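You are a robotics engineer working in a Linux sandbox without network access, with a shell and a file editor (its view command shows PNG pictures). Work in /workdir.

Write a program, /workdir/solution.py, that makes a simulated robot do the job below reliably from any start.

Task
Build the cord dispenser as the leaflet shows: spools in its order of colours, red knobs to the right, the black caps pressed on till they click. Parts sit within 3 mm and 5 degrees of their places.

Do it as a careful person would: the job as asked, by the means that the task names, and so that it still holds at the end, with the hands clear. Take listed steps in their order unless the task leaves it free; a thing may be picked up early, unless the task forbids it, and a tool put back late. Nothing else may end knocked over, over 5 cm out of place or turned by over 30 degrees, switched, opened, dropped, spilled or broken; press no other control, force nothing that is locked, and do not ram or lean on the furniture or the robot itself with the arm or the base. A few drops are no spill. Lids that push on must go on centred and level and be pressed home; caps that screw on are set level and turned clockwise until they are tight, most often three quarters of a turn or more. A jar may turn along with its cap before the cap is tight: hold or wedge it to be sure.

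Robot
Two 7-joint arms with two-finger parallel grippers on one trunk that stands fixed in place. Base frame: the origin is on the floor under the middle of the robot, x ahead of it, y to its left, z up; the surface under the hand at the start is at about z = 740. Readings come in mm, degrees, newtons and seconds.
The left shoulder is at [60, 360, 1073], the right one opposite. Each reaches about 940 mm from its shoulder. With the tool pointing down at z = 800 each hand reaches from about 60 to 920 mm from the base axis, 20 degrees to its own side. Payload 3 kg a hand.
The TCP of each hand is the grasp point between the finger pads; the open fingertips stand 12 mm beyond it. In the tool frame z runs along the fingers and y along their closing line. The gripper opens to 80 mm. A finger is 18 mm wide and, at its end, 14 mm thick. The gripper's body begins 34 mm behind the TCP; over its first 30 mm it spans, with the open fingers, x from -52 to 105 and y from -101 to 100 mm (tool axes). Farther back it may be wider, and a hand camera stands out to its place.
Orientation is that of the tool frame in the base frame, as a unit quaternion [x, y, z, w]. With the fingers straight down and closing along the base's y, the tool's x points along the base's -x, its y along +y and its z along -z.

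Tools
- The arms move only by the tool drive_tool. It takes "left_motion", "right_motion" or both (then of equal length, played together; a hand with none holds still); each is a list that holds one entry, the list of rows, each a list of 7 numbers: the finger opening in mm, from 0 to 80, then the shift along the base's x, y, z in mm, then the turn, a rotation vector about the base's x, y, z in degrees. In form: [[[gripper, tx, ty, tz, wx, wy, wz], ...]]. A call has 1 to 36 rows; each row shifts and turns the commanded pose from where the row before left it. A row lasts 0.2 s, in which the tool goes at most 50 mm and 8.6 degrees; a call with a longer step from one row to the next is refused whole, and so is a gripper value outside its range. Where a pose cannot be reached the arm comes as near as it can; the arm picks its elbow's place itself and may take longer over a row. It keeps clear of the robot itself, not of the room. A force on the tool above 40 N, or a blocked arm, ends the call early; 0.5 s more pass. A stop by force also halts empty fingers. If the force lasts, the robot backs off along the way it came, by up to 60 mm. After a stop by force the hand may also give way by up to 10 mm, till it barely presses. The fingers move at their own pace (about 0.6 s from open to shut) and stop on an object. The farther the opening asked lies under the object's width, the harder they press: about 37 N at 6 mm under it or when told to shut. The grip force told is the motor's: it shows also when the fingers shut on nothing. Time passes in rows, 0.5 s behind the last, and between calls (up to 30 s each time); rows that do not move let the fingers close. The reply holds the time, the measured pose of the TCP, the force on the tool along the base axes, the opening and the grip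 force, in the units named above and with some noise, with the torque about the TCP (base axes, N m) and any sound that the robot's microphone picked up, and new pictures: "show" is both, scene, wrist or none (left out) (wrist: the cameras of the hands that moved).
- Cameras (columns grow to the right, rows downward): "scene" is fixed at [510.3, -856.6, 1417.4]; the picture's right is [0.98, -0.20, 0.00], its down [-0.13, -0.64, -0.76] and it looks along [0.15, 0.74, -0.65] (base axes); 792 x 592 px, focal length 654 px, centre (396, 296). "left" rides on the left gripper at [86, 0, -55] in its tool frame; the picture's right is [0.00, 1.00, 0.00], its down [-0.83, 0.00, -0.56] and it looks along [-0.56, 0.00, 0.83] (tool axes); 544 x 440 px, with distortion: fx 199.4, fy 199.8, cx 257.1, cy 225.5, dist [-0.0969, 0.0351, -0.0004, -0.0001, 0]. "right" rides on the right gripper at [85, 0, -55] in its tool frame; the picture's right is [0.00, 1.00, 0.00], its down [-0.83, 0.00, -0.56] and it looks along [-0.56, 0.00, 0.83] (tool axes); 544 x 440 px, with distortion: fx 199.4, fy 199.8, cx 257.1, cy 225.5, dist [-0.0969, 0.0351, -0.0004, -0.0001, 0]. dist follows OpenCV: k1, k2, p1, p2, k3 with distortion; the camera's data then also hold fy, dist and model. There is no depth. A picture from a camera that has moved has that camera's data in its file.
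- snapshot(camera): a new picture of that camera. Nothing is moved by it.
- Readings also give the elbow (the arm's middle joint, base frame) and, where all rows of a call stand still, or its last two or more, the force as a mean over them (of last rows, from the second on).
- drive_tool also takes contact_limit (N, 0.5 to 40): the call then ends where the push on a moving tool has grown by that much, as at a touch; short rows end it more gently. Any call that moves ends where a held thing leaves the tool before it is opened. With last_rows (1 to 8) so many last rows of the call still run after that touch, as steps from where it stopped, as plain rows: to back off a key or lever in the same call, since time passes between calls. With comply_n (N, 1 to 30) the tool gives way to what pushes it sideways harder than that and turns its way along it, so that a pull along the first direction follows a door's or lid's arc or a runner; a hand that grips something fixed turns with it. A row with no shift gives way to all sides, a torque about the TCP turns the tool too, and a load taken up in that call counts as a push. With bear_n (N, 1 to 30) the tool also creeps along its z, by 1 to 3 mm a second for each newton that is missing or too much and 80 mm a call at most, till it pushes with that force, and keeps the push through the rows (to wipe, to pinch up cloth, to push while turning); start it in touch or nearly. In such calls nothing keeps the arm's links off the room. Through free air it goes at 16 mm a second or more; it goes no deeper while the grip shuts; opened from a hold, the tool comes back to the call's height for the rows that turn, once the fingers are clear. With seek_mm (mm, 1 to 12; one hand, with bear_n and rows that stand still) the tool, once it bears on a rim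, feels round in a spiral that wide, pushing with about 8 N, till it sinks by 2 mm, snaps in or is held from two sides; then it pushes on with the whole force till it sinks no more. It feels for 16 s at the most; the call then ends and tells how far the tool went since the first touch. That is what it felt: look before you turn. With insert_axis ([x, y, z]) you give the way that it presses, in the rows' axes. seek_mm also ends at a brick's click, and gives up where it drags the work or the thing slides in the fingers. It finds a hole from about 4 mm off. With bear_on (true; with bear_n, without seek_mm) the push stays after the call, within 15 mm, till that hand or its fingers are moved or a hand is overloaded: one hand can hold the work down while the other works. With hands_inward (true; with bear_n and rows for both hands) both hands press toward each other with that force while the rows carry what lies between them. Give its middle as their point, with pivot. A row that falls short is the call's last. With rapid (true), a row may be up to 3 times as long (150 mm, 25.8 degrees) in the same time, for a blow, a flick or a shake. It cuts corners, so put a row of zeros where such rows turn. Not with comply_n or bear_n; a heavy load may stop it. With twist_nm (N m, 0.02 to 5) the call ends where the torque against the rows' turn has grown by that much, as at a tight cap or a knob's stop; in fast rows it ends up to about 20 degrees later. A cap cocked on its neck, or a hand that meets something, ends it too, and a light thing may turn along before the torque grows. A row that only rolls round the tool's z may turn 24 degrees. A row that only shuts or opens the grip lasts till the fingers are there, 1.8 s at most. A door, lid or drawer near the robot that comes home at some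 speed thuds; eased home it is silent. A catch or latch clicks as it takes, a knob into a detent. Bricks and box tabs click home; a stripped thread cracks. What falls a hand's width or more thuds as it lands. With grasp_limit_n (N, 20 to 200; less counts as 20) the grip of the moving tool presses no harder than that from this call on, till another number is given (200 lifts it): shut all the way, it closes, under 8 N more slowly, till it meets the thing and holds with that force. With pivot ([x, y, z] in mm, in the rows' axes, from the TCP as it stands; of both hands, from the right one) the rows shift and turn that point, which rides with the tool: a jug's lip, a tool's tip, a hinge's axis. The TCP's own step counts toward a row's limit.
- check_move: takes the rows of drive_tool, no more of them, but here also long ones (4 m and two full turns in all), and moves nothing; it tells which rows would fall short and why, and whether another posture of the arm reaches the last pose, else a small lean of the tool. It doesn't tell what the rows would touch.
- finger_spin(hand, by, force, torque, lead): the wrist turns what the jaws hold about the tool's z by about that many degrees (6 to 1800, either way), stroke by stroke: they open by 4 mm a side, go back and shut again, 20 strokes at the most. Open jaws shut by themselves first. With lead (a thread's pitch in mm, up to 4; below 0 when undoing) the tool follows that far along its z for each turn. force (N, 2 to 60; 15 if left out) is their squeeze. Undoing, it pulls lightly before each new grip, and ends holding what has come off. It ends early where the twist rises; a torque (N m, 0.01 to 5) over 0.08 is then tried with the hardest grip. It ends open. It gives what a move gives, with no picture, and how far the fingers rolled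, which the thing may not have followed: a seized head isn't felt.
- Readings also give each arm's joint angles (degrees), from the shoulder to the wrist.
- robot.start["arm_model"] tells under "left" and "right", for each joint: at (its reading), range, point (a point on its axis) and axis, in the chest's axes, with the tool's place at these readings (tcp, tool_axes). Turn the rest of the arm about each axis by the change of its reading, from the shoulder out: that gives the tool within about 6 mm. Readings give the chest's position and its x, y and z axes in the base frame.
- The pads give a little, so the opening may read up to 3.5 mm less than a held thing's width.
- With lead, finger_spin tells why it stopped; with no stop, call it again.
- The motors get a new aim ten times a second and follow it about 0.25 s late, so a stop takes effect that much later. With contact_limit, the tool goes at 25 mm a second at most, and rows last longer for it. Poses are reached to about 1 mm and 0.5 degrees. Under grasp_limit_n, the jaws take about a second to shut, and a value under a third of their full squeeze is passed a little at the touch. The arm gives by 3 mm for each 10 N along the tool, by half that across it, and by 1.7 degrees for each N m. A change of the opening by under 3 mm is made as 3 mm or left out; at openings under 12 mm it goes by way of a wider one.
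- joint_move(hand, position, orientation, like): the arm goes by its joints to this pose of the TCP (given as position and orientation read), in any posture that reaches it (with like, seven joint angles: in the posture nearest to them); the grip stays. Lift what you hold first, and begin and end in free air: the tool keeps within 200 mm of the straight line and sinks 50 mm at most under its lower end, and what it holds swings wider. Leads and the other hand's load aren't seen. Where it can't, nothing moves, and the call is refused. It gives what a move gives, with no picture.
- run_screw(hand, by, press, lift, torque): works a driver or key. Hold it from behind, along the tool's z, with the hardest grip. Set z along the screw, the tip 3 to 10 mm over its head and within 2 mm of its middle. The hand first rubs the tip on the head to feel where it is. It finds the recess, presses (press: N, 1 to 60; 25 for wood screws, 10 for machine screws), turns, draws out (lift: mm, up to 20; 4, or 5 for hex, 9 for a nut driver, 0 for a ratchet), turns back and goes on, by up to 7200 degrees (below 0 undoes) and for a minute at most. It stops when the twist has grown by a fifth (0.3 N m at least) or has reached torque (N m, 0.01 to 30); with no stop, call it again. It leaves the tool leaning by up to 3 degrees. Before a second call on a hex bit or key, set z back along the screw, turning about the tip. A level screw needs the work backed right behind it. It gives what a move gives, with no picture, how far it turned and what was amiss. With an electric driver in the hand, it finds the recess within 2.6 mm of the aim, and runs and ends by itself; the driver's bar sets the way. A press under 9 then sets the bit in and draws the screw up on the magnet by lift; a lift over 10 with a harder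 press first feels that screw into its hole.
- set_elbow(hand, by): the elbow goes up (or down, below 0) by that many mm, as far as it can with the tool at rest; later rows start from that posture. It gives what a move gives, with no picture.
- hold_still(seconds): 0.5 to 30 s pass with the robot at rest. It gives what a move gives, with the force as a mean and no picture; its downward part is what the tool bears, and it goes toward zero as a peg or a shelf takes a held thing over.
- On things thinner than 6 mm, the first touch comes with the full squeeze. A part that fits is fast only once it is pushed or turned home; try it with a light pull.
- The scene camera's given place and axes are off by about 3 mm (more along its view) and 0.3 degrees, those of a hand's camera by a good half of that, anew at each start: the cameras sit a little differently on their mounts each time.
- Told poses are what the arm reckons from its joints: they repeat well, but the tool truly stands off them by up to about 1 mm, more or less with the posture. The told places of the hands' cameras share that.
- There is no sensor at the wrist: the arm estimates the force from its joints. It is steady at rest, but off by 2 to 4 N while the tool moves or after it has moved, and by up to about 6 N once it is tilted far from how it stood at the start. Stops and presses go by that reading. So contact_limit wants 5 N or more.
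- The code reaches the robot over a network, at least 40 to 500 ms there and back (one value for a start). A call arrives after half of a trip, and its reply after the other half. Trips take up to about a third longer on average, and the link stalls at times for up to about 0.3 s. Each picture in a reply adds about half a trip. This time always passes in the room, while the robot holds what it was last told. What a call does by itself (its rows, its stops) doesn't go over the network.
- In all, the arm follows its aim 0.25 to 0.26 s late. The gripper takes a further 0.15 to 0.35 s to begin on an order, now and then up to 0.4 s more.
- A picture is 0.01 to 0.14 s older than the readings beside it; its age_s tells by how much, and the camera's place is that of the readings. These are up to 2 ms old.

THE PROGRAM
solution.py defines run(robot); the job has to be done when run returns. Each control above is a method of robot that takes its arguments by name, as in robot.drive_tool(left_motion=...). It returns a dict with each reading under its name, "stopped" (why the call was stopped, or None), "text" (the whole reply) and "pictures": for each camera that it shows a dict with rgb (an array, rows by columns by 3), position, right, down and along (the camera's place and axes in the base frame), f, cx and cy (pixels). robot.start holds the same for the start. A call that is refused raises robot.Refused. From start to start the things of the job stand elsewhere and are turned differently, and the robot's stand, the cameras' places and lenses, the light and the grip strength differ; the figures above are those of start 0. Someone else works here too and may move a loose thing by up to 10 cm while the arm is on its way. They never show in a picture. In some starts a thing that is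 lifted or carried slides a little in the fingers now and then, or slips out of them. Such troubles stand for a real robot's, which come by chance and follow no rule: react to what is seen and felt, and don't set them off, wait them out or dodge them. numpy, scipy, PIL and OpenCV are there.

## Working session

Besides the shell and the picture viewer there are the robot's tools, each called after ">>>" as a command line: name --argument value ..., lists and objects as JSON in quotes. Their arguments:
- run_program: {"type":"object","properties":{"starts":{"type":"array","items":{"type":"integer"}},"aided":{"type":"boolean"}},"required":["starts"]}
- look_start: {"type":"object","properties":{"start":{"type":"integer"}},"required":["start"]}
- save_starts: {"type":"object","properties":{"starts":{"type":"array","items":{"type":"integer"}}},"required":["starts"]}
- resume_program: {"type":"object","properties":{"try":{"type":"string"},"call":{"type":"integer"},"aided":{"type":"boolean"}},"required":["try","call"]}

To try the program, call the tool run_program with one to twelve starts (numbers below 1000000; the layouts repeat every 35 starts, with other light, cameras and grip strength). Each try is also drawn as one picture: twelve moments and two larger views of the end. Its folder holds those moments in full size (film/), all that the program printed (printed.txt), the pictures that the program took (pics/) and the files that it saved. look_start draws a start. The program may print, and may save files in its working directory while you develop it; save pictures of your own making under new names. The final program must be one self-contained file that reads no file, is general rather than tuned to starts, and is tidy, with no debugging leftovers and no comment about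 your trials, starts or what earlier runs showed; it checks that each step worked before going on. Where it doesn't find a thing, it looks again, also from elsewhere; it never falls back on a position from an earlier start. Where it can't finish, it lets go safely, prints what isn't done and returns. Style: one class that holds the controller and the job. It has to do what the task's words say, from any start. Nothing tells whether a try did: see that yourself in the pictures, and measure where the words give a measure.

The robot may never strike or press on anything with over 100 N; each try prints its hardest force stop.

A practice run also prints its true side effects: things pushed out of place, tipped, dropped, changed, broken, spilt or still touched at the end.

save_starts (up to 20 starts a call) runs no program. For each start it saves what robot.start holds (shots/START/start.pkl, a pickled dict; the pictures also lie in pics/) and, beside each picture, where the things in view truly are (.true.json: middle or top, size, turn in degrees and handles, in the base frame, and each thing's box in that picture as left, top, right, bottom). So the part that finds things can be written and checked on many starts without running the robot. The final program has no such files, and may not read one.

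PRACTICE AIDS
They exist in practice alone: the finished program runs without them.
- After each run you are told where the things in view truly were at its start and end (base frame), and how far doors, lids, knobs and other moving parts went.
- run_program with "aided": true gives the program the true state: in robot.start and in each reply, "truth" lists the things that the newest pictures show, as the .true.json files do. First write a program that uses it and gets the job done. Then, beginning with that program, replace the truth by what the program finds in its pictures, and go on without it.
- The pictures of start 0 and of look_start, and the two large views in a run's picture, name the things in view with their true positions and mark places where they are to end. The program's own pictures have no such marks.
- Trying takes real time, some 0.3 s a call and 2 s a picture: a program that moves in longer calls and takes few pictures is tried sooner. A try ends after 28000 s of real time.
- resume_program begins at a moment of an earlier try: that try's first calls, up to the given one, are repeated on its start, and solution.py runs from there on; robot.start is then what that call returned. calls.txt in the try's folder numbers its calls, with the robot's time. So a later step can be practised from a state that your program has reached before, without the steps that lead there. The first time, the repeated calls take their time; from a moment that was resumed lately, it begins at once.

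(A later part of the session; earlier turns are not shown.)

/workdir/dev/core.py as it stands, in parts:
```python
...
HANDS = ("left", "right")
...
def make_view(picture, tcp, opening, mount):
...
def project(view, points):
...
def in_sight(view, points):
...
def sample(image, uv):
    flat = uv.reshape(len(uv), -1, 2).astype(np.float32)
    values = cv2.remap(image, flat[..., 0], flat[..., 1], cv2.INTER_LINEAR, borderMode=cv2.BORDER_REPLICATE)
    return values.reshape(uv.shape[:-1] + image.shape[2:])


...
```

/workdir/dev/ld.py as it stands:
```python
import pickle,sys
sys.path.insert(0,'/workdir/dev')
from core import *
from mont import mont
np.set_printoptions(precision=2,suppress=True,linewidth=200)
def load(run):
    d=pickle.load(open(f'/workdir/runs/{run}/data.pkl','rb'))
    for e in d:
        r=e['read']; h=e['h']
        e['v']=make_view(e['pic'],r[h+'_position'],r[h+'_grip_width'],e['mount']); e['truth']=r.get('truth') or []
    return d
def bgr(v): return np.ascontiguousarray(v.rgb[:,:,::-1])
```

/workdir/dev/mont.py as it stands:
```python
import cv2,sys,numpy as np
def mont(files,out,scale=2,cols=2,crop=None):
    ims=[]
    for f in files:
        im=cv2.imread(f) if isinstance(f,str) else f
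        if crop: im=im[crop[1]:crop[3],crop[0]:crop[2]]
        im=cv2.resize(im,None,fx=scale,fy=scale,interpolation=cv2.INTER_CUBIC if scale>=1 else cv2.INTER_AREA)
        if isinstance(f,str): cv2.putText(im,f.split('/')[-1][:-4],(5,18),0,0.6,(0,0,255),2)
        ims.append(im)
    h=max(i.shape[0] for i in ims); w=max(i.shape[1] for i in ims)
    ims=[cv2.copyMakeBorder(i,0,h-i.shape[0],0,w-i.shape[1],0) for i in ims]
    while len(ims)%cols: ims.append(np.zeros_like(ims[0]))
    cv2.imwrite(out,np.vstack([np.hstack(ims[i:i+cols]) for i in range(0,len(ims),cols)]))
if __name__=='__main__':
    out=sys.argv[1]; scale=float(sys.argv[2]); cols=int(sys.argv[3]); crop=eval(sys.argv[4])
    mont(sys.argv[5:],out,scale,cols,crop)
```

>>> run_program --starts '[1,2,4,6,7,8,9,10,11,12,13,15]' --aided true

```text
start 1: the program ran to its end; ended at 81 s after 40 calls; force stops 0; side effects: none; picture: runs/018_start1/film.png
truly, at the start (base frame, mm): dispenser plinth middle [747.0, -83.0, 757.0], turned -109.0 degrees; dispenser cheek middle [784.0, -320.0, 781.0], turned -91.0 degrees; dispenser cheek middle [782.0, -400.0, 781.0], turned -91.0 degrees; cherry cord spool middle [767.0, 130.0, 765.0], turned 0.0 degrees; tangerine cord spool middle [705.0, 210.0, 765.0], turned 0.0 degrees; canary cord spool middle [829.0, 130.0, 765.0], turned 0.0 degrees; fern cord spool middle [705.0, 130.0, 765.0], turned 0.0 degrees; cobalt cord spool middle [829.0, 210.0, 765.0], turned 0.0 degrees; iris cord spool middle [767.0, 210.0, 765.0], turned 0.0 degrees; spool rod middle [632.0, -358.0, 767.0], turned 179.0 degrees; spool rod middle [687.0, -359.0, 767.0], turned 179.0 degrees; rod cap middle [644.0, 210.0, 761.0], turned 180.0 degrees; rod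 cap middle [644.0, 130.0, 761.0], turned 180.0 degrees; spool board middle [740.0, 170.0, 749.0], turned -90.0 degrees; spool pack middle [622.0, 425.0, 759.0], turned -95.0 degrees; spool pack middle [710.0, 425.0, 759.0], turned -84.0 degrees
truly, at the end (base frame, mm): dispenser plinth middle [747.0, -83.0, 757.0], turned -109.0 degrees; dispenser cheek middle [784.0, -320.0, 781.0], turned -91.0 degrees; dispenser cheek middle [782.0, -400.0, 781.0], turned -91.0 degrees; cherry cord spool middle [767.0, 130.0, 765.0], turned 0.0 degrees; tangerine cord spool middle [705.0, 210.0, 765.0], turned 0.0 degrees; canary cord spool middle [829.0, 130.0, 765.0], turned 0.0 degrees; fern cord spool middle [705.0, 130.0, 765.0], turned 0.0 degrees; cobalt cord spool middle [829.0, 210.0, 765.0], turned 0.0 degrees; iris cord spool middle [767.0, 210.0, 765.0], turned 0.0 degrees; spool rod middle [632.0, -358.0, 767.0], turned 179.0 degrees; spool rod middle [687.0, -359.0, 767.0], turned 179.0 degrees; rod cap middle [644.0, 210.0, 761.0], turned 180.0 degrees; rod cap middle [644.0, 130.0, 761.0], turned 180.0 degrees; spool board middle [740.0, 170.0, 749.0], turned -90.0 degrees; calculator middle [350.0, -580.0, 810.0], turned 174.0 degrees; rubber stamp middle [380.0, -700.0, 839.0], turned -172.0 degrees
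pads left [ 0.12  0.65  2.21 -0.02  0.01  0.13] 1.0
pads right [-0.6  -1.4   1.99 -0.02  0.01  0.06] 0.9642857142857143
plinth right [ 746.64  -82.36  767.86 -108.84   -0.53   -1.99    2.01   -0.04    0.25   -0.07] truth diff [-0.36  0.64 -0.14  0.16] 0.86

start 2: the program ran to its end; ended at 87 s after 40 calls; force stops 0; side effects: none; picture: runs/018_start2/film.png
truly, at the start (base frame, mm): dispenser plinth middle [798.0, -148.0, 757.0], turned -112.0 degrees; dispenser cheek middle [846.0, -371.0, 781.0], turned -90.0 degrees; dispenser cheek middle [845.0, -451.0, 781.0], turned -90.0 degrees; cherry cord spool middle [817.0, 80.0, 765.0], turned 0.0 degrees; tangerine cord spool middle [755.0, 160.0, 765.0], turned 0.0 degrees; canary cord spool middle [879.0, 80.0, 765.0], turned 0.0 degrees; fern cord spool middle [755.0, 80.0, 765.0], turned 0.0 degrees; cobalt cord spool middle [879.0, 160.0, 765.0], turned 0.0 degrees; iris cord spool middle [817.0, 160.0, 765.0], turned 0.0 degrees; spool rod middle [695.0, -412.0, 767.0], turned 180.0 degrees; spool rod middle [750.0, -412.0, 767.0], turned 180.0 degrees; rod cap middle [694.0, 160.0, 761.0], turned 180.0 degrees; rod cap middle [694.0, 80.0, 761.0], turned 180.0 degrees; rod board middle [790.0, -411.0, 753.0], turned -90.0 degrees; calculator middle [400.0, -630.0, 810.0], turned 174.0 degrees; spool board middle [790.0, 120.0, 749.0], turned -90.0 degrees
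truly, at the end (base frame, mm): dispenser plinth middle [798.0, -148.0, 757.0], turned -112.0 degrees; dispenser cheek middle [846.0, -371.0, 781.0], turned -90.0 degrees; dispenser cheek middle [845.0, -451.0, 781.0], turned -90.0 degrees; cherry cord spool middle [817.0, 80.0, 765.0], turned 0.0 degrees; tangerine cord spool middle [755.0, 160.0, 765.0], turned 0.0 degrees; canary cord spool middle [879.0, 80.0, 765.0], turned 0.0 degrees; fern cord spool middle [755.0, 80.0, 765.0], turned 0.0 degrees; cobalt cord spool middle [879.0, 160.0, 765.0], turned 0.0 degrees; iris cord spool middle [817.0, 160.0, 765.0], turned 0.0 degrees; spool rod middle [695.0, -412.0, 767.0], turned 180.0 degrees; spool rod middle [750.0, -412.0, 767.0], turned 180.0 degrees; rod cap middle [694.0, 160.0, 761.0], turned 180.0 degrees; rod cap middle [694.0, 80.0, 761.0], turned 180.0 degrees; spool board middle [790.0, 120.0, 749.0], turned -90.0 degrees; calculator middle [400.0, -630.0, 810.0], turned 174.0 degrees; spool pack middle [672.0, 375.0, 759.0], turned -95.0 degrees
pads left [-2.45  1.72  0.26 -0.    0.04 -0.  ] 0.9285714285714286
pads right [-3.04 -0.37  1.2  -0.01  0.03 -0.18] 0.8035714285714286
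plinth right [ 797.77 -147.84  768.12 -111.66   -3.12   -0.64    1.19   -0.01    0.2    -0.11] truth diff [-0.23  0.16  0.12  0.34] 0.83
   resync left t 71.8 [815.3  161.7  839.   -19.81  -0.     0.  ] err [-2.35  1.94  1.    0.19 -0.    0.  ] F [-1.4, -0.7, 2.9] w 80.1

start 4: the program ran to its end; ended at 83 s after 40 calls; force stops 0; side effects: none; picture: runs/018_start4/film.png
truly, at the start (base frame, mm): dispenser plinth middle [787.0, -119.0, 757.0], turned -87.0 degrees; dispenser cheek middle [832.0, -356.0, 781.0], turned -86.0 degrees; dispenser cheek middle [837.0, -435.0, 781.0], turned -86.0 degrees; cherry cord spool middle [817.0, 80.0, 765.0], turned 0.0 degrees; tangerine cord spool middle [755.0, 160.0, 765.0], turned 0.0 degrees; canary cord spool middle [879.0, 80.0, 765.0], turned 0.0 degrees; fern cord spool middle [755.0, 80.0, 765.0], turned 0.0 degrees; cobalt cord spool middle [879.0, 160.0, 765.0], turned 0.0 degrees; iris cord spool middle [817.0, 160.0, 765.0], turned 0.0 degrees; spool rod middle [685.0, -406.0, 767.0], turned -176.0 degrees; spool rod middle [740.0, -402.0, 767.0], turned -176.0 degrees; rod cap middle [694.0, 160.0, 761.0], turned 180.0 degrees; rod cap middle [694.0, 80.0, 761.0], turned 180.0 degrees; spool pack middle [672.0, 375.0, 759.0], turned -95.0 degrees; spool pack middle [760.0, 375.0, 759.0], turned -84.0 degrees; spool board middle [790.0, 120.0, 749.0], turned -90.0 degrees
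truly, at the end (base frame, mm): dispenser plinth middle [787.0, -119.0, 757.0], turned -87.0 degrees; dispenser cheek middle [832.0, -356.0, 781.0], turned -86.0 degrees; dispenser cheek middle [837.0, -435.0, 781.0], turned -86.0 degrees; cherry cord spool middle [817.0, 80.0, 765.0], turned 0.0 degrees; tangerine cord spool middle [755.0, 160.0, 765.0], turned 0.0 degrees; canary cord spool middle [879.0, 80.0, 765.0], turned 0.0 degrees; fern cord spool middle [755.0, 80.0, 765.0], turned 0.0 degrees; cobalt cord spool middle [879.0, 160.0, 765.0], turned 0.0 degrees; iris cord spool middle [817.0, 160.0, 765.0], turned 0.0 degrees; spool rod middle [685.0, -406.0, 767.0], turned -176.0 degrees; spool rod middle [740.0, -402.0, 767.0], turned -176.0 degrees; rod cap middle [694.0, 160.0, 761.0], turned 180.0 degrees; rod cap middle [694.0, 80.0, 761.0], turned 180.0 degrees; spool board middle [790.0, 120.0, 749.0], turned -90.0 degrees; calculator middle [400.0, -630.0, 810.0], turned 174.0 degrees; rubber stamp middle [430.0, -750.0, 839.0], turned -172.0 degrees
pads left [-0.76  0.82 -1.34  0.   -0.   -0.03] 1.0
pads right [ 2.05 -1.02 -0.31 -0.03  0.   -0.14] 0.8928571428571429
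plinth right [ 786.67 -120.07  768.17  -86.53    2.23   -1.66    0.01   -0.23    0.28   -0.2 ] truth diff [-0.33 -1.07  0.17  0.47] 0.86
   resync left t 68.5 [815.5  161.1  838.5  -19.92   0.11   0.02] err [-2.15  1.34  0.5   0.08  0.11  0.02] F [-0.1, -0.1, -0.7] w 80.0

start 6: the program ran to its end; ended at 85 s after 40 calls; force stops 0; side effects: none; picture: runs/018_start6/film.png
truly, at the start (base frame, mm): dispenser plinth middle [749.0, -82.0, 757.0], turned -89.0 degrees; dispenser cheek middle [786.0, -319.0, 781.0], turned -90.0 degrees; dispenser cheek middle [786.0, -399.0, 781.0], turned -90.0 degrees; cherry cord spool middle [767.0, 130.0, 765.0], turned 0.0 degrees; tangerine cord spool middle [705.0, 210.0, 765.0], turned 0.0 degrees; canary cord spool middle [829.0, 130.0, 765.0], turned 0.0 degrees; fern cord spool middle [705.0, 130.0, 765.0], turned 0.0 degrees; cobalt cord spool middle [829.0, 210.0, 765.0], turned 0.0 degrees; iris cord spool middle [767.0, 210.0, 765.0], turned 0.0 degrees; spool rod middle [636.0, -360.0, 767.0], turned 180.0 degrees; spool rod middle [691.0, -360.0, 767.0], turned 180.0 degrees; rod cap middle [644.0, 210.0, 761.0], turned 180.0 degrees; rod cap middle [644.0, 130.0, 761.0], turned 180.0 degrees; spool pack middle [622.0, 425.0, 759.0], turned -95.0 degrees; spool board middle [740.0, 170.0, 749.0], turned -90.0 degrees; spool pack middle [710.0, 425.0, 759.0], turned -84.0 degrees
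truly, at the end (base frame, mm): dispenser plinth middle [749.0, -82.0, 757.0], turned -89.0 degrees; dispenser cheek middle [786.0, -319.0, 781.0], turned -90.0 degrees; dispenser cheek middle [786.0, -399.0, 781.0], turned -90.0 degrees; cherry cord spool middle [767.0, 130.0, 765.0], turned 0.0 degrees; tangerine cord spool middle [705.0, 210.0, 765.0], turned 0.0 degrees; canary cord spool middle [829.0, 130.0, 765.0], turned 0.0 degrees; fern cord spool middle [705.0, 130.0, 765.0], turned 0.0 degrees; cobalt cord spool middle [829.0, 210.0, 765.0], turned 0.0 degrees; iris cord spool middle [767.0, 210.0, 765.0], turned 0.0 degrees; spool rod middle [636.0, -360.0, 767.0], turned 180.0 degrees; spool rod middle [691.0, -360.0, 767.0], turned 180.0 degrees; rod cap middle [644.0, 210.0, 761.0], turned 180.0 degrees; rod cap middle [644.0, 130.0, 761.0], turned 180.0 degrees; spool board middle [740.0, 170.0, 749.0], turned -90.0 degrees; calculator middle [350.0, -580.0, 810.0], turned 174.0 degrees; rubber stamp middle [380.0, -700.0, 839.0], turned -172.0 degrees
pads left [-0.89  0.27 -1.22  0.01 -0.   -0.09] 1.0
pads right [-0.12 -0.49 -1.52  0.02 -0.02 -0.12] 0.8214285714285714
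plinth right [749.24 -82.9  768.15 -89.04   0.13  -0.57  -1.16  -0.24   0.03  -0.07] truth diff [ 0.24 -0.9   0.15 -0.04] 0.87
   resync left t 83.4 [642.9  126.3  838.5  -89.92   0.16   0.16] err [-1.1   2.61  0.5   0.08  0.16  0.16] F [0.2, -1.3, 0.0] w 80.2

start 7: the program ran to its end; ended at 78 s after 40 calls; force stops 0; side effects: none; picture: runs/018_start7/film.png
truly, at the start (base frame, mm): dispenser plinth middle [775.0, -63.0, 757.0], turned -96.0 degrees; dispenser cheek middle [848.0, -322.0, 781.0], turned -93.0 degrees; dispenser cheek middle [844.0, -402.0, 781.0], turned -93.0 degrees; cherry cord spool middle [817.0, 130.0, 765.0], turned 0.0 degrees; tangerine cord spool middle [755.0, 210.0, 765.0], turned 0.0 degrees; canary cord spool middle [879.0, 130.0, 765.0], turned 0.0 degrees; fern cord spool middle [755.0, 130.0, 765.0], turned 0.0 degrees; cobalt cord spool middle [879.0, 210.0, 765.0], turned 0.0 degrees; iris cord spool middle [817.0, 210.0, 765.0], turned 0.0 degrees; spool rod middle [695.0, -355.0, 767.0], turned 177.0 degrees; spool rod middle [750.0, -358.0, 767.0], turned 177.0 degrees; rod cap middle [694.0, 210.0, 761.0], turned 180.0 degrees; rod cap middle [694.0, 130.0, 761.0], turned 180.0 degrees; calculator middle [400.0, -580.0, 810.0], turned 174.0 degrees; rod board middle [791.0, -359.0, 753.0], turned -93.0 degrees; spool board middle [790.0, 170.0, 749.0], turned -90.0 degrees
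truly, at the end (base frame, mm): dispenser plinth middle [775.0, -63.0, 757.0], turned -96.0 degrees; dispenser cheek middle [848.0, -322.0, 781.0], turned -93.0 degrees; dispenser cheek middle [844.0, -402.0, 781.0], turned -93.0 degrees; cherry cord spool middle [817.0, 130.0, 765.0], turned 0.0 degrees; tangerine cord spool middle [755.0, 210.0, 765.0], turned 0.0 degrees; canary cord spool middle [879.0, 130.0, 765.0], turned 0.0 degrees; fern cord spool middle [755.0, 130.0, 765.0], turned 0.0 degrees; cobalt cord spool middle [879.0, 210.0, 765.0], turned 0.0 degrees; iris cord spool middle [817.0, 210.0, 765.0], turned 0.0 degrees; spool rod middle [695.0, -355.0, 767.0], turned 177.0 degrees; spool rod middle [750.0, -358.0, 767.0], turned 177.0 degrees; rod cap middle [694.0, 210.0, 761.0], turned 180.0 degrees; rod cap middle [694.0, 130.0, 761.0], turned 180.0 degrees; spool board middle [790.0, 170.0, 749.0], turned -90.0 degrees; calculator middle [400.0, -580.0, 810.0], turned 174.0 degrees; rubber stamp middle [430.0, -700.0, 839.0], turned -172.0 degrees
pads left [-1.64 -0.35 -0.39 -0.02  0.04 -0.14] 0.8392857142857143
pads right [-0.52  0.38 -0.25  0.    0.02 -0.02] 0.8035714285714286
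plinth right [774.75 -62.93 768.1  -95.47  -0.44   0.36  -0.14  -0.1   -0.01  -0.07] truth diff [-0.25  0.07  0.1   0.53] 0.82

start 8: the program ran to its end; ended at 96 s after 40 calls; force stops 0; side effects: none; picture: runs/018_start8/film.png
truly, at the start (base frame, mm): dispenser plinth middle [773.0, -81.0, 757.0], turned -105.0 degrees; dispenser cheek middle [814.0, -307.0, 781.0], turned -77.0 degrees; dispenser cheek middle [831.0, -385.0, 781.0], turned -77.0 degrees; cherry cord spool middle [817.0, 130.0, 765.0], turned 0.0 degrees; tangerine cord spool middle [755.0, 210.0, 765.0], turned 0.0 degrees; canary cord spool middle [879.0, 130.0, 765.0], turned 0.0 degrees; fern cord spool middle [755.0, 130.0, 765.0], turned 0.0 degrees; cobalt cord spool middle [879.0, 210.0, 765.0], turned 0.0 degrees; iris cord spool middle [817.0, 210.0, 765.0], turned 0.0 degrees; spool rod middle [676.0, -380.0, 767.0], turned -167.0 degrees; spool rod middle [730.0, -368.0, 767.0], turned -167.0 degrees; rod cap middle [694.0, 210.0, 761.0], turned 180.0 degrees; rod cap middle [694.0, 130.0, 761.0], turned 180.0 degrees; rod board middle [769.0, -358.0, 753.0], turned -77.0 degrees; spool board middle [790.0, 170.0, 749.0], turned -90.0 degrees
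truly, at the end (base frame, mm): dispenser plinth middle [773.0, -81.0, 757.0], turned -105.0 degrees; dispenser cheek middle [831.0, -385.0, 781.0], turned -77.0 degrees; cherry cord spool middle [817.0, 130.0, 765.0], turned 0.0 degrees; tangerine cord spool middle [755.0, 210.0, 765.0], turned 0.0 degrees; canary cord spool middle [879.0, 130.0, 765.0], turned 0.0 degrees; fern cord spool middle [755.0, 130.0, 765.0], turned 0.0 degrees; cobalt cord spool middle [879.0, 210.0, 765.0], turned 0.0 degrees; iris cord spool middle [817.0, 210.0, 765.0], turned 0.0 degrees; spool rod middle [676.0, -380.0, 767.0], turned -167.0 degrees; spool rod middle [730.0, -368.0, 767.0], turned -167.0 degrees; rod cap middle [694.0, 210.0, 761.0], turned 180.0 degrees; rod cap middle [694.0, 130.0, 761.0], turned 180.0 degrees; spool board middle [790.0, 170.0, 749.0], turned -90.0 degrees; calculator middle [400.0, -580.0, 810.0], turned 174.0 degrees; rubber stamp middle [430.0, -700.0, 839.0], turned -172.0 degrees; rod board middle [769.0, -358.0, 753.0], turned -77.0 degrees
pads left [-2.39  1.84  1.67 -0.    0.05 -0.12] 0.8571428571428571
pads right [ 1.66 -0.26 -3.78 -0.02  0.04 -0.05] 0.8928571428571429
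plinth right [ 773.44  -80.53  768.52 -104.59    1.88   -0.66   -3.43   -0.28    0.2    -0.11] truth diff [0.44 0.47 0.52 0.41] 0.88

start 9: the program ran to its end; ended at 90 s after 40 calls; force stops 0; side effects: none; picture: runs/018_start9/film.png
truly, at the start (base frame, mm): dispenser plinth middle [756.0, -63.0, 757.0], turned -98.0 degrees; dispenser cheek middle [834.0, -325.0, 781.0], turned -88.0 degrees; dispenser cheek middle [837.0, -405.0, 781.0], turned -88.0 degrees; cherry cord spool middle [817.0, 130.0, 765.0], turned 0.0 degrees; tangerine cord spool middle [755.0, 210.0, 765.0], turned 0.0 degrees; canary cord spool middle [879.0, 130.0, 765.0], turned 0.0 degrees; fern cord spool middle [755.0, 130.0, 765.0], turned 0.0 degrees; cobalt cord spool middle [879.0, 210.0, 765.0], turned 0.0 degrees; iris cord spool middle [817.0, 210.0, 765.0], turned 0.0 degrees; spool rod middle [685.0, -372.0, 767.0], turned -178.0 degrees; spool rod middle [740.0, -370.0, 767.0], turned -178.0 degrees; rod cap middle [694.0, 210.0, 761.0], turned 180.0 degrees; rod cap middle [694.0, 130.0, 761.0], turned 180.0 degrees; rod board middle [780.0, -367.0, 753.0], turned -88.0 degrees; spool pack middle [672.0, 425.0, 759.0], turned -95.0 degrees; spool board middle [790.0, 170.0, 749.0], turned -90.0 degrees
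truly, at the end (base frame, mm): dispenser plinth middle [756.0, -63.0, 757.0], turned -98.0 degrees; dispenser cheek middle [834.0, -325.0, 781.0], turned -88.0 degrees; dispenser cheek middle [837.0, -405.0, 781.0], turned -88.0 degrees; cherry cord spool middle [817.0, 130.0, 765.0], turned 0.0 degrees; tangerine cord spool middle [755.0, 210.0, 765.0], turned 0.0 degrees; canary cord spool middle [879.0, 130.0, 765.0], turned 0.0 degrees; fern cord spool middle [755.0, 130.0, 765.0], turned 0.0 degrees; cobalt cord spool middle [879.0, 210.0, 765.0], turned 0.0 degrees; iris cord spool middle [817.0, 210.0, 765.0], turned 0.0 degrees; spool rod middle [685.0, -372.0, 767.0], turned -178.0 degrees; spool rod middle [740.0, -370.0, 767.0], turned -178.0 degrees; rod cap middle [694.0, 210.0, 761.0], turned 180.0 degrees; rod cap middle [694.0, 130.0, 761.0], turned 180.0 degrees; spool board middle [790.0, 170.0, 749.0], turned -90.0 degrees; calculator middle [400.0, -580.0, 810.0], turned 174.0 degrees; rubber stamp middle [430.0, -700.0, 839.0], turned -172.0 degrees
pads left [-0.81  1.4  -1.05  0.01  0.   -0.16] 0.9107142857142857
pads right [-2.02 -0.65  0.6   0.    0.01 -0.09] 0.8928571428571429
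plinth right [755.81 -62.54 768.07 -98.26  -2.03  -1.07   0.55   0.03   0.21  -0.14] truth diff [-0.19  0.46  0.07 -0.26] 0.87
   resync left t 83.6 [698.6  130.3  838.1  -19.92   0.45   0.08] err [-1.33  2.46  0.1   0.08  0.45  0.08] F [-0.4, -0.3, -0.4] w 80.0

start 10: the program ran to its end; ended at 78 s after 40 calls; force stops 0; side effects: none; picture: runs/018_start10/film.png
truly, at the start (base frame, mm): dispenser plinth middle [743.0, -101.0, 757.0], turned -98.0 degrees; dispenser cheek middle [800.0, -326.0, 781.0], turned -95.0 degrees; dispenser cheek middle [793.0, -406.0, 781.0], turned -95.0 degrees; cherry cord spool middle [767.0, 130.0, 765.0], turned 0.0 degrees; tangerine cord spool middle [705.0, 210.0, 765.0], turned 0.0 degrees; canary cord spool middle [829.0, 130.0, 765.0], turned 0.0 degrees; fern cord spool middle [705.0, 130.0, 765.0], turned 0.0 degrees; cobalt cord spool middle [829.0, 210.0, 765.0], turned 0.0 degrees; iris cord spool middle [767.0, 210.0, 765.0], turned 0.0 degrees; spool rod middle [647.0, -354.0, 767.0], turned 175.0 degrees; spool rod middle [701.0, -359.0, 767.0], turned 175.0 degrees; rod cap middle [644.0, 210.0, 761.0], turned 180.0 degrees; rod cap middle [644.0, 130.0, 761.0], turned 180.0 degrees; spool pack middle [622.0, 425.0, 759.0], turned -95.0 degrees; spool pack middle [710.0, 425.0, 759.0], turned -84.0 degrees; spool board middle [740.0, 170.0, 749.0], turned -90.0 degrees
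truly, at the end (base frame, mm): dispenser plinth middle [743.0, -101.0, 757.0], turned -98.0 degrees; dispenser cheek middle [800.0, -326.0, 781.0], turned -95.0 degrees; dispenser cheek middle [793.0, -406.0, 781.0], turned -95.0 degrees; cherry cord spool middle [767.0, 130.0, 765.0], turned 0.0 degrees; tangerine cord spool middle [705.0, 210.0, 765.0], turned 0.0 degrees; canary cord spool middle [829.0, 130.0, 765.0], turned 0.0 degrees; fern cord spool middle [705.0, 130.0, 765.0], turned 0.0 degrees; cobalt cord spool middle [829.0, 210.0, 765.0], turned 0.0 degrees; iris cord spool middle [767.0, 210.0, 765.0], turned 0.0 degrees; spool rod middle [647.0, -354.0, 767.0], turned 175.0 degrees; spool rod middle [701.0, -359.0, 767.0], turned 175.0 degrees; rod cap middle [644.0, 210.0, 761.0], turned 180.0 degrees; rod cap middle [644.0, 130.0, 761.0], turned 180.0 degrees; spool board middle [740.0, 170.0, 749.0], turned -90.0 degrees; calculator middle [350.0, -580.0, 810.0], turned 174.0 degrees; rubber stamp middle [380.0, -700.0, 839.0], turned -172.0 degrees
pads left [-0.94  2.12  1.53 -0.    0.02  0.08] 1.0
pads right [-0.19 -0.69 -2.9  -0.03  0.04 -0.17] 0.8928571428571429
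plinth right [ 743.31 -101.53  768.1   -98.01    0.01   -0.6    -2.63   -0.21   -0.02   -0.21] truth diff [ 0.31 -0.53  0.1  -0.01] 0.85

start 11: the program ran to its end; ended at 79 s after 40 calls; force stops 0; side effects: none; picture: runs/018_start11/film.png
truly, at the start (base frame, mm): dispenser plinth middle [761.0, -147.0, 757.0], turned -112.0 degrees; dispenser cheek middle [837.0, -378.0, 781.0], turned -92.0 degrees; dispenser cheek middle [834.0, -458.0, 781.0], turned -92.0 degrees; cherry cord spool middle [817.0, 80.0, 765.0], turned 0.0 degrees; tangerine cord spool middle [755.0, 160.0, 765.0], turned 0.0 degrees; canary cord spool middle [879.0, 80.0, 765.0], turned 0.0 degrees; fern cord spool middle [755.0, 80.0, 765.0], turned 0.0 degrees; cobalt cord spool middle [879.0, 160.0, 765.0], turned 0.0 degrees; iris cord spool middle [817.0, 160.0, 765.0], turned 0.0 degrees; spool rod middle [685.0, -412.0, 767.0], turned 178.0 degrees; spool rod middle [740.0, -414.0, 767.0], turned 178.0 degrees; rod cap middle [694.0, 160.0, 761.0], turned 180.0 degrees; rod cap middle [694.0, 80.0, 761.0], turned 180.0 degrees; rod board middle [780.0, -415.0, 753.0], turned -92.0 degrees; spool board middle [790.0, 120.0, 749.0], turned -90.0 degrees; spool pack middle [672.0, 375.0, 759.0], turned -95.0 degrees
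truly, at the end (base frame, mm): dispenser plinth middle [761.0, -147.0, 757.0], turned -112.0 degrees; dispenser cheek middle [837.0, -378.0, 781.0], turned -92.0 degrees; dispenser cheek middle [834.0, -458.0, 781.0], turned -92.0 degrees; cherry cord spool middle [817.0, 80.0, 765.0], turned 0.0 degrees; tangerine cord spool middle [755.0, 160.0, 765.0], turned 0.0 degrees; canary cord spool middle [879.0, 80.0, 765.0], turned 0.0 degrees; fern cord spool middle [755.0, 80.0, 765.0], turned 0.0 degrees; cobalt cord spool middle [879.0, 160.0, 765.0], turned 0.0 degrees; iris cord spool middle [817.0, 160.0, 765.0], turned 0.0 degrees; spool rod middle [685.0, -412.0, 767.0], turned 178.0 degrees; spool rod middle [740.0, -414.0, 767.0], turned 178.0 degrees; rod cap middle [694.0, 160.0, 761.0], turned 180.0 degrees; rod cap middle [694.0, 80.0, 761.0], turned 180.0 degrees; spool board middle [790.0, 120.0, 749.0], turned -90.0 degrees; calculator middle [400.0, -630.0, 810.0], turned 174.0 degrees; rubber stamp middle [430.0, -750.0, 839.0], turned -172.0 degrees
pads left [-0.16  1.09 -1.38 -0.02  0.04 -0.02] 1.0
pads right [-2.13 -0.35 -0.81 -0.04 -0.   -0.02] 1.0
plinth right [ 760.65 -145.75  767.35 -112.22   -2.03   -0.4    -0.62   -0.18    0.05    0.01] truth diff [-0.35  1.25 -0.65 -0.22] 0.91
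   resync left t 64.7 [815.5  161.7  838.4  -20.04  -0.06   0.34] err [-2.15  1.94  0.4  -0.04 -0.06  0.34] F [-0.3, 0.1, 0.1] w 80.0

start 12: the program ran to its end; ended at 79 s after 40 calls; force stops 0; side effects: none; picture: runs/018_start12/film.png
truly, at the start (base frame, mm): dispenser plinth middle [719.0, -189.0, 757.0], turned -107.0 degrees; dispenser cheek middle [774.0, -411.0, 781.0], turned -85.0 degrees; dispenser cheek middle [781.0, -490.0, 781.0], turned -85.0 degrees; cherry cord spool middle [767.0, 30.0, 765.0], turned 0.0 degrees; tangerine cord spool middle [705.0, 110.0, 765.0], turned 0.0 degrees; canary cord spool middle [829.0, 30.0, 765.0], turned 0.0 degrees; fern cord spool middle [705.0, 30.0, 765.0], turned 0.0 degrees; cobalt cord spool middle [829.0, 110.0, 765.0], turned 0.0 degrees; iris cord spool middle [767.0, 110.0, 765.0], turned 0.0 degrees; spool rod middle [628.0, -464.0, 767.0], turned -175.0 degrees; spool rod middle [683.0, -460.0, 767.0], turned -175.0 degrees; rod cap middle [644.0, 110.0, 761.0], turned 180.0 degrees; rod cap middle [644.0, 30.0, 761.0], turned 180.0 degrees; spool board middle [740.0, 70.0, 749.0], turned -90.0 degrees; spool pack middle [622.0, 325.0, 759.0], turned -95.0 degrees; spool pack middle [710.0, 325.0, 759.0], turned -84.0 degrees
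truly, at the end (base frame, mm): dispenser plinth middle [719.0, -189.0, 757.0], turned -107.0 degrees; dispenser cheek middle [774.0, -411.0, 781.0], turned -85.0 degrees; dispenser cheek middle [781.0, -490.0, 781.0], turned -85.0 degrees; cherry cord spool middle [767.0, 30.0, 765.0], turned 0.0 degrees; tangerine cord spool middle [705.0, 110.0, 765.0], turned 0.0 degrees; canary cord spool middle [829.0, 30.0, 765.0], turned 0.0 degrees; fern cord spool middle [705.0, 30.0, 765.0], turned 0.0 degrees; cobalt cord spool middle [829.0, 110.0, 765.0], turned 0.0 degrees; iris cord spool middle [767.0, 110.0, 765.0], turned 0.0 degrees; spool rod middle [628.0, -464.0, 767.0], turned -175.0 degrees; spool rod middle [683.0, -460.0, 767.0], turned -175.0 degrees; rod cap middle [644.0, 110.0, 761.0], turned 180.0 degrees; rod cap middle [644.0, 30.0, 761.0], turned 180.0 degrees; spool board middle [740.0, 70.0, 749.0], turned -90.0 degrees; calculator middle [350.0, -680.0, 810.0], turned 174.0 degrees; rod board middle [723.0, -455.0, 753.0], turned -85.0 degrees
pads left [-2.1  -1.37  1.91 -0.    0.01 -0.03] 1.0
pads right [ 0.27  1.23 -1.11 -0.03  0.02 -0.02] 1.0
plinth right [ 719.83 -189.34  768.79 -107.08    0.33    1.25   -0.9    -0.16    0.01   -0.02] truth diff [ 0.83 -0.34  0.79 -0.08] 0.92

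start 13: the program ran to its end; ended at 89 s after 40 calls; force stops 0; side effects: none; picture: runs/018_start13/film.png
truly, at the start (base frame, mm): dispenser plinth middle [735.0, -149.0, 757.0], turned -85.0 degrees; dispenser cheek middle [770.0, -357.0, 781.0], turned -81.0 degrees; dispenser cheek middle [783.0, -436.0, 781.0], turned -81.0 degrees; cherry cord spool middle [767.0, 80.0, 765.0], turned 0.0 degrees; tangerine cord spool middle [705.0, 160.0, 765.0], turned 0.0 degrees; canary cord spool middle [829.0, 80.0, 765.0], turned 0.0 degrees; fern cord spool middle [705.0, 80.0, 765.0], turned 0.0 degrees; cobalt cord spool middle [829.0, 160.0, 765.0], turned 0.0 degrees; iris cord spool middle [767.0, 160.0, 765.0], turned 0.0 degrees; spool rod middle [628.0, -421.0, 767.0], turned -171.0 degrees; spool rod middle [682.0, -413.0, 767.0], turned -171.0 degrees; rod cap middle [644.0, 160.0, 761.0], turned 180.0 degrees; rod cap middle [644.0, 80.0, 761.0], turned 180.0 degrees; spool board middle [740.0, 120.0, 749.0], turned -90.0 degrees; spool pack middle [622.0, 375.0, 759.0], turned -95.0 degrees; spool pack middle [710.0, 375.0, 759.0], turned -84.0 degrees
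truly, at the end (base frame, mm): dispenser plinth middle [735.0, -149.0, 757.0], turned -85.0 degrees; dispenser cheek middle [770.0, -357.0, 781.0], turned -81.0 degrees; dispenser cheek middle [783.0, -436.0, 781.0], turned -81.0 degrees; cherry cord spool middle [767.0, 80.0, 765.0], turned 0.0 degrees; tangerine cord spool middle [705.0, 160.0, 765.0], turned 0.0 degrees; canary cord spool middle [829.0, 80.0, 765.0], turned 0.0 degrees; fern cord spool middle [705.0, 80.0, 765.0], turned 0.0 degrees; cobalt cord spool middle [829.0, 160.0, 765.0], turned 0.0 degrees; iris cord spool middle [767.0, 160.0, 765.0], turned 0.0 degrees; spool rod middle [628.0, -421.0, 767.0], turned -171.0 degrees; spool rod middle [682.0, -413.0, 767.0], turned -171.0 degrees; rod cap middle [644.0, 160.0, 761.0], turned 180.0 degrees; rod cap middle [644.0, 80.0, 761.0], turned 180.0 degrees; spool board middle [740.0, 120.0, 749.0], turned -90.0 degrees; calculator middle [350.0, -630.0, 810.0], turned 174.0 degrees; spool pack middle [622.0, 375.0, 759.0], turned -95.0 degrees
pads left [-0.6  -0.86  1.15  0.01  0.03 -0.11] 0.9821428571428571
pads right [-2.56 -0.45  3.78  0.01  0.03 -0.09] 0.8928571428571429
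plinth right [ 734.88 -148.3   767.81  -84.51   -2.46   -0.68    3.86   -0.11    0.13   -0.09] truth diff [-0.12  0.7  -0.19  0.49] 0.78

start 15: the program ran to its end; ended at 81 s after 40 calls; force stops 0; side effects: none; picture: runs/018_start15/film.png
truly, at the start (base frame, mm): dispenser plinth middle [713.0, -125.0, 757.0], turned -90.0 degrees; dispenser cheek middle [778.0, -362.0, 781.0], turned -86.0 degrees; dispenser cheek middle [784.0, -442.0, 781.0], turned -86.0 degrees; cherry cord spool middle [767.0, 80.0, 765.0], turned 0.0 degrees; tangerine cord spool middle [705.0, 160.0, 765.0], turned 0.0 degrees; canary cord spool middle [829.0, 80.0, 765.0], turned 0.0 degrees; fern cord spool middle [705.0, 80.0, 765.0], turned 0.0 degrees; cobalt cord spool middle [829.0, 160.0, 765.0], turned 0.0 degrees; iris cord spool middle [767.0, 160.0, 765.0], turned 0.0 degrees; spool rod middle [631.0, -414.0, 767.0], turned -176.0 degrees; spool rod middle [686.0, -410.0, 767.0], turned -176.0 degrees; rod cap middle [644.0, 160.0, 761.0], turned 180.0 degrees; rod cap middle [644.0, 80.0, 761.0], turned 180.0 degrees; spool board middle [740.0, 120.0, 749.0], turned -90.0 degrees; spool pack middle [622.0, 375.0, 759.0], turned -95.0 degrees; rod board middle [726.0, -406.0, 753.0], turned -86.0 degrees
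truly, at the end (base frame, mm): dispenser plinth middle [713.0, -125.0, 757.0], turned -90.0 degrees; dispenser cheek middle [778.0, -362.0, 781.0], turned -86.0 degrees; dispenser cheek middle [784.0, -442.0, 781.0], turned -86.0 degrees; cherry cord spool middle [767.0, 80.0, 765.0], turned 0.0 degrees; tangerine cord spool middle [705.0, 160.0, 765.0], turned 0.0 degrees; canary cord spool middle [829.0, 80.0, 765.0], turned 0.0 degrees; fern cord spool middle [705.0, 80.0, 765.0], turned 0.0 degrees; cobalt cord spool middle [829.0, 160.0, 765.0], turned 0.0 degrees; iris cord spool middle [767.0, 160.0, 765.0], turned 0.0 degrees; spool rod middle [631.0, -414.0, 767.0], turned -176.0 degrees; spool rod middle [686.0, -410.0, 767.0], turned -176.0 degrees; rod cap middle [644.0, 160.0, 761.0], turned 180.0 degrees; rod cap middle [644.0, 80.0, 761.0], turned 180.0 degrees; spool board middle [740.0, 120.0, 749.0], turned -90.0 degrees; calculator middle [350.0, -630.0, 810.0], turned 174.0 degrees; rubber stamp middle [380.0, -750.0, 839.0], turned -172.0 degrees
pads left [-0.88  2.   -0.14 -0.01 -0.01  0.03] 1.0
pads right [ 1.12 -0.63  2.25  0.05 -0.03 -0.1 ] 1.0
plinth right [ 713.27 -126.46  767.67  -89.56    1.4    -1.45    2.66   -0.21    0.31   -0.28] truth diff [ 0.27 -1.46 -0.33  0.44] 0.87
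```

```bash
cd /workdir; python3 -c "
import sys; sys.path.insert(0,'dev')
from ld import *
ims=[]
for s in (2,8,12):
    d=load(f'018_start{s}')
    ims+=[bgr(d[i]['v']) for i in range(4)]
mont(ims,'w/a.png',0.7,4)
"

```

```text
(no output)
```

View /workdir/w/a.png

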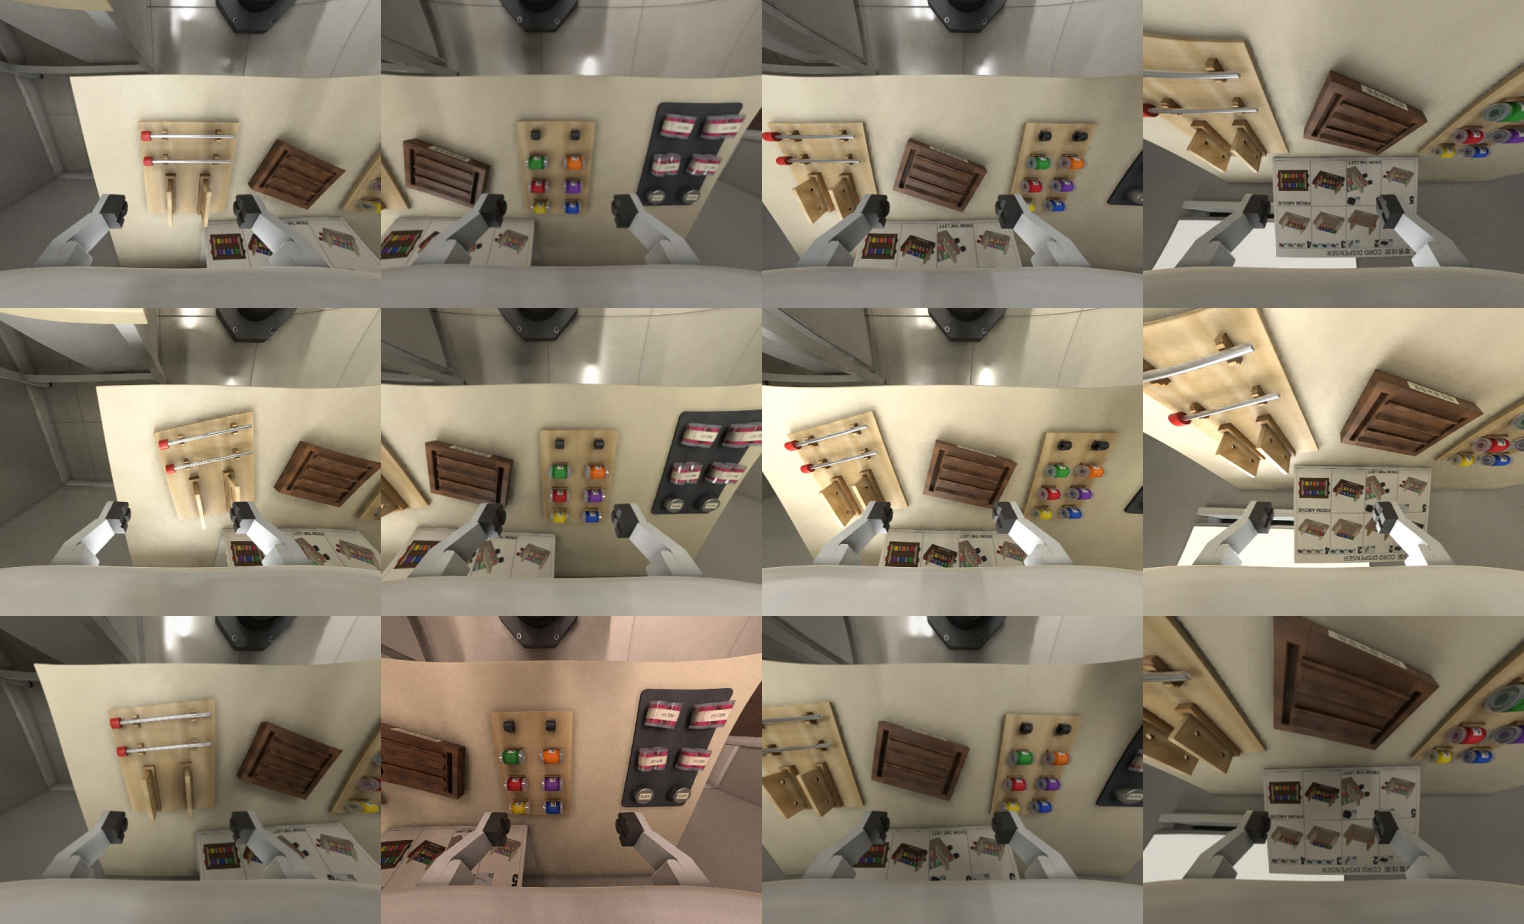

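```bash
cd /workdir; python3 -c "
import sys,json; sys.path.insert(0,'dev')
from ld import *
rows=[]
for s in range(40):
    r=pickle.load(open(f'shots/{s}/start.pkl','rb'))
    for h in HANDS:
        v=make_view(r['pictures'][h],r[h+'_position'],r[h+'_grip_width'],np.zeros(6))
        palm=np.median(v.rgb[400:435,150:390].reshape(-1,3),0)
        T=json.load(open(f'shots/{s}/pics/000_scene.true.json'))['things']
        sb=[t for t in T if t['name']=='spool board']
        if not sb: continue
        c=np.array(sb[0]['centre']); 
        P=np.array([[c[0]-175+dx,(c[1] if h=='left' else c[1]-420)+dy,740] for dx in (-10,0,10) for dy in range(-60,61,10)],float)
        ok=in_sight(v,P)
        tab=np.median(sample(v.rgb,project(v,P[ok])[:,None])[:,0],0) if ok.sum()>5 else np.full(3,np.nan)
        rows.append([s,h=='right',palm[1],palm[0]/palm[1],palm[2]/palm[1],tab[1],tab[0]/tab[1],tab[2]/tab[1]])
R=np.array(rows); np.set_printoptions(precision=3)
print(np.nanpercentile(R[:,2:],[0,5,50,95,100],axis=0))
print(np.nanpercentile(R[:,6:8]/R[:,3:5],[0,5,50,95,100],axis=0))
print(R[np.argsort(-np.abs(R[:,3]-np.median(R[:,3])))[:8]])
"

```

```text
[[102.      0.951   0.882 115.      0.981   0.783]
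 [112.55    0.983   0.888 125.1     1.005   0.803]
 [136.5     1.032   0.938 166.5     1.065   0.851]
 [168.      1.079   1.    230.35    1.125   0.905]
 [196.      1.183   1.026 254.      1.233   0.933]]
[[0.937 0.844]
 [1.012 0.877]
 [1.035 0.905]
 [1.051 0.938]
 [1.056 0.999]]
[[ 12.      0.    120.      1.183   0.883 150.      1.233   0.8  ]
 [  5.      0.    142.      0.951   1.007 166.      0.982   0.898]
 [ 13.      1.    124.      0.968   0.944 209.      0.981   0.89 ]
 [ 22.      0.    160.      0.969   1.006 194.      1.01    0.912]
 [ 35.      1.    110.      1.091   0.891 209.      1.091   0.856]
 [ 30.      1.    196.      1.087   0.898 209.      1.134   0.804]
 [  5.      1.    137.      0.978   0.985 158.      1.      0.892]
 [ 17.      1.    168.      1.083   0.946 209.      1.124   0.861]]
```

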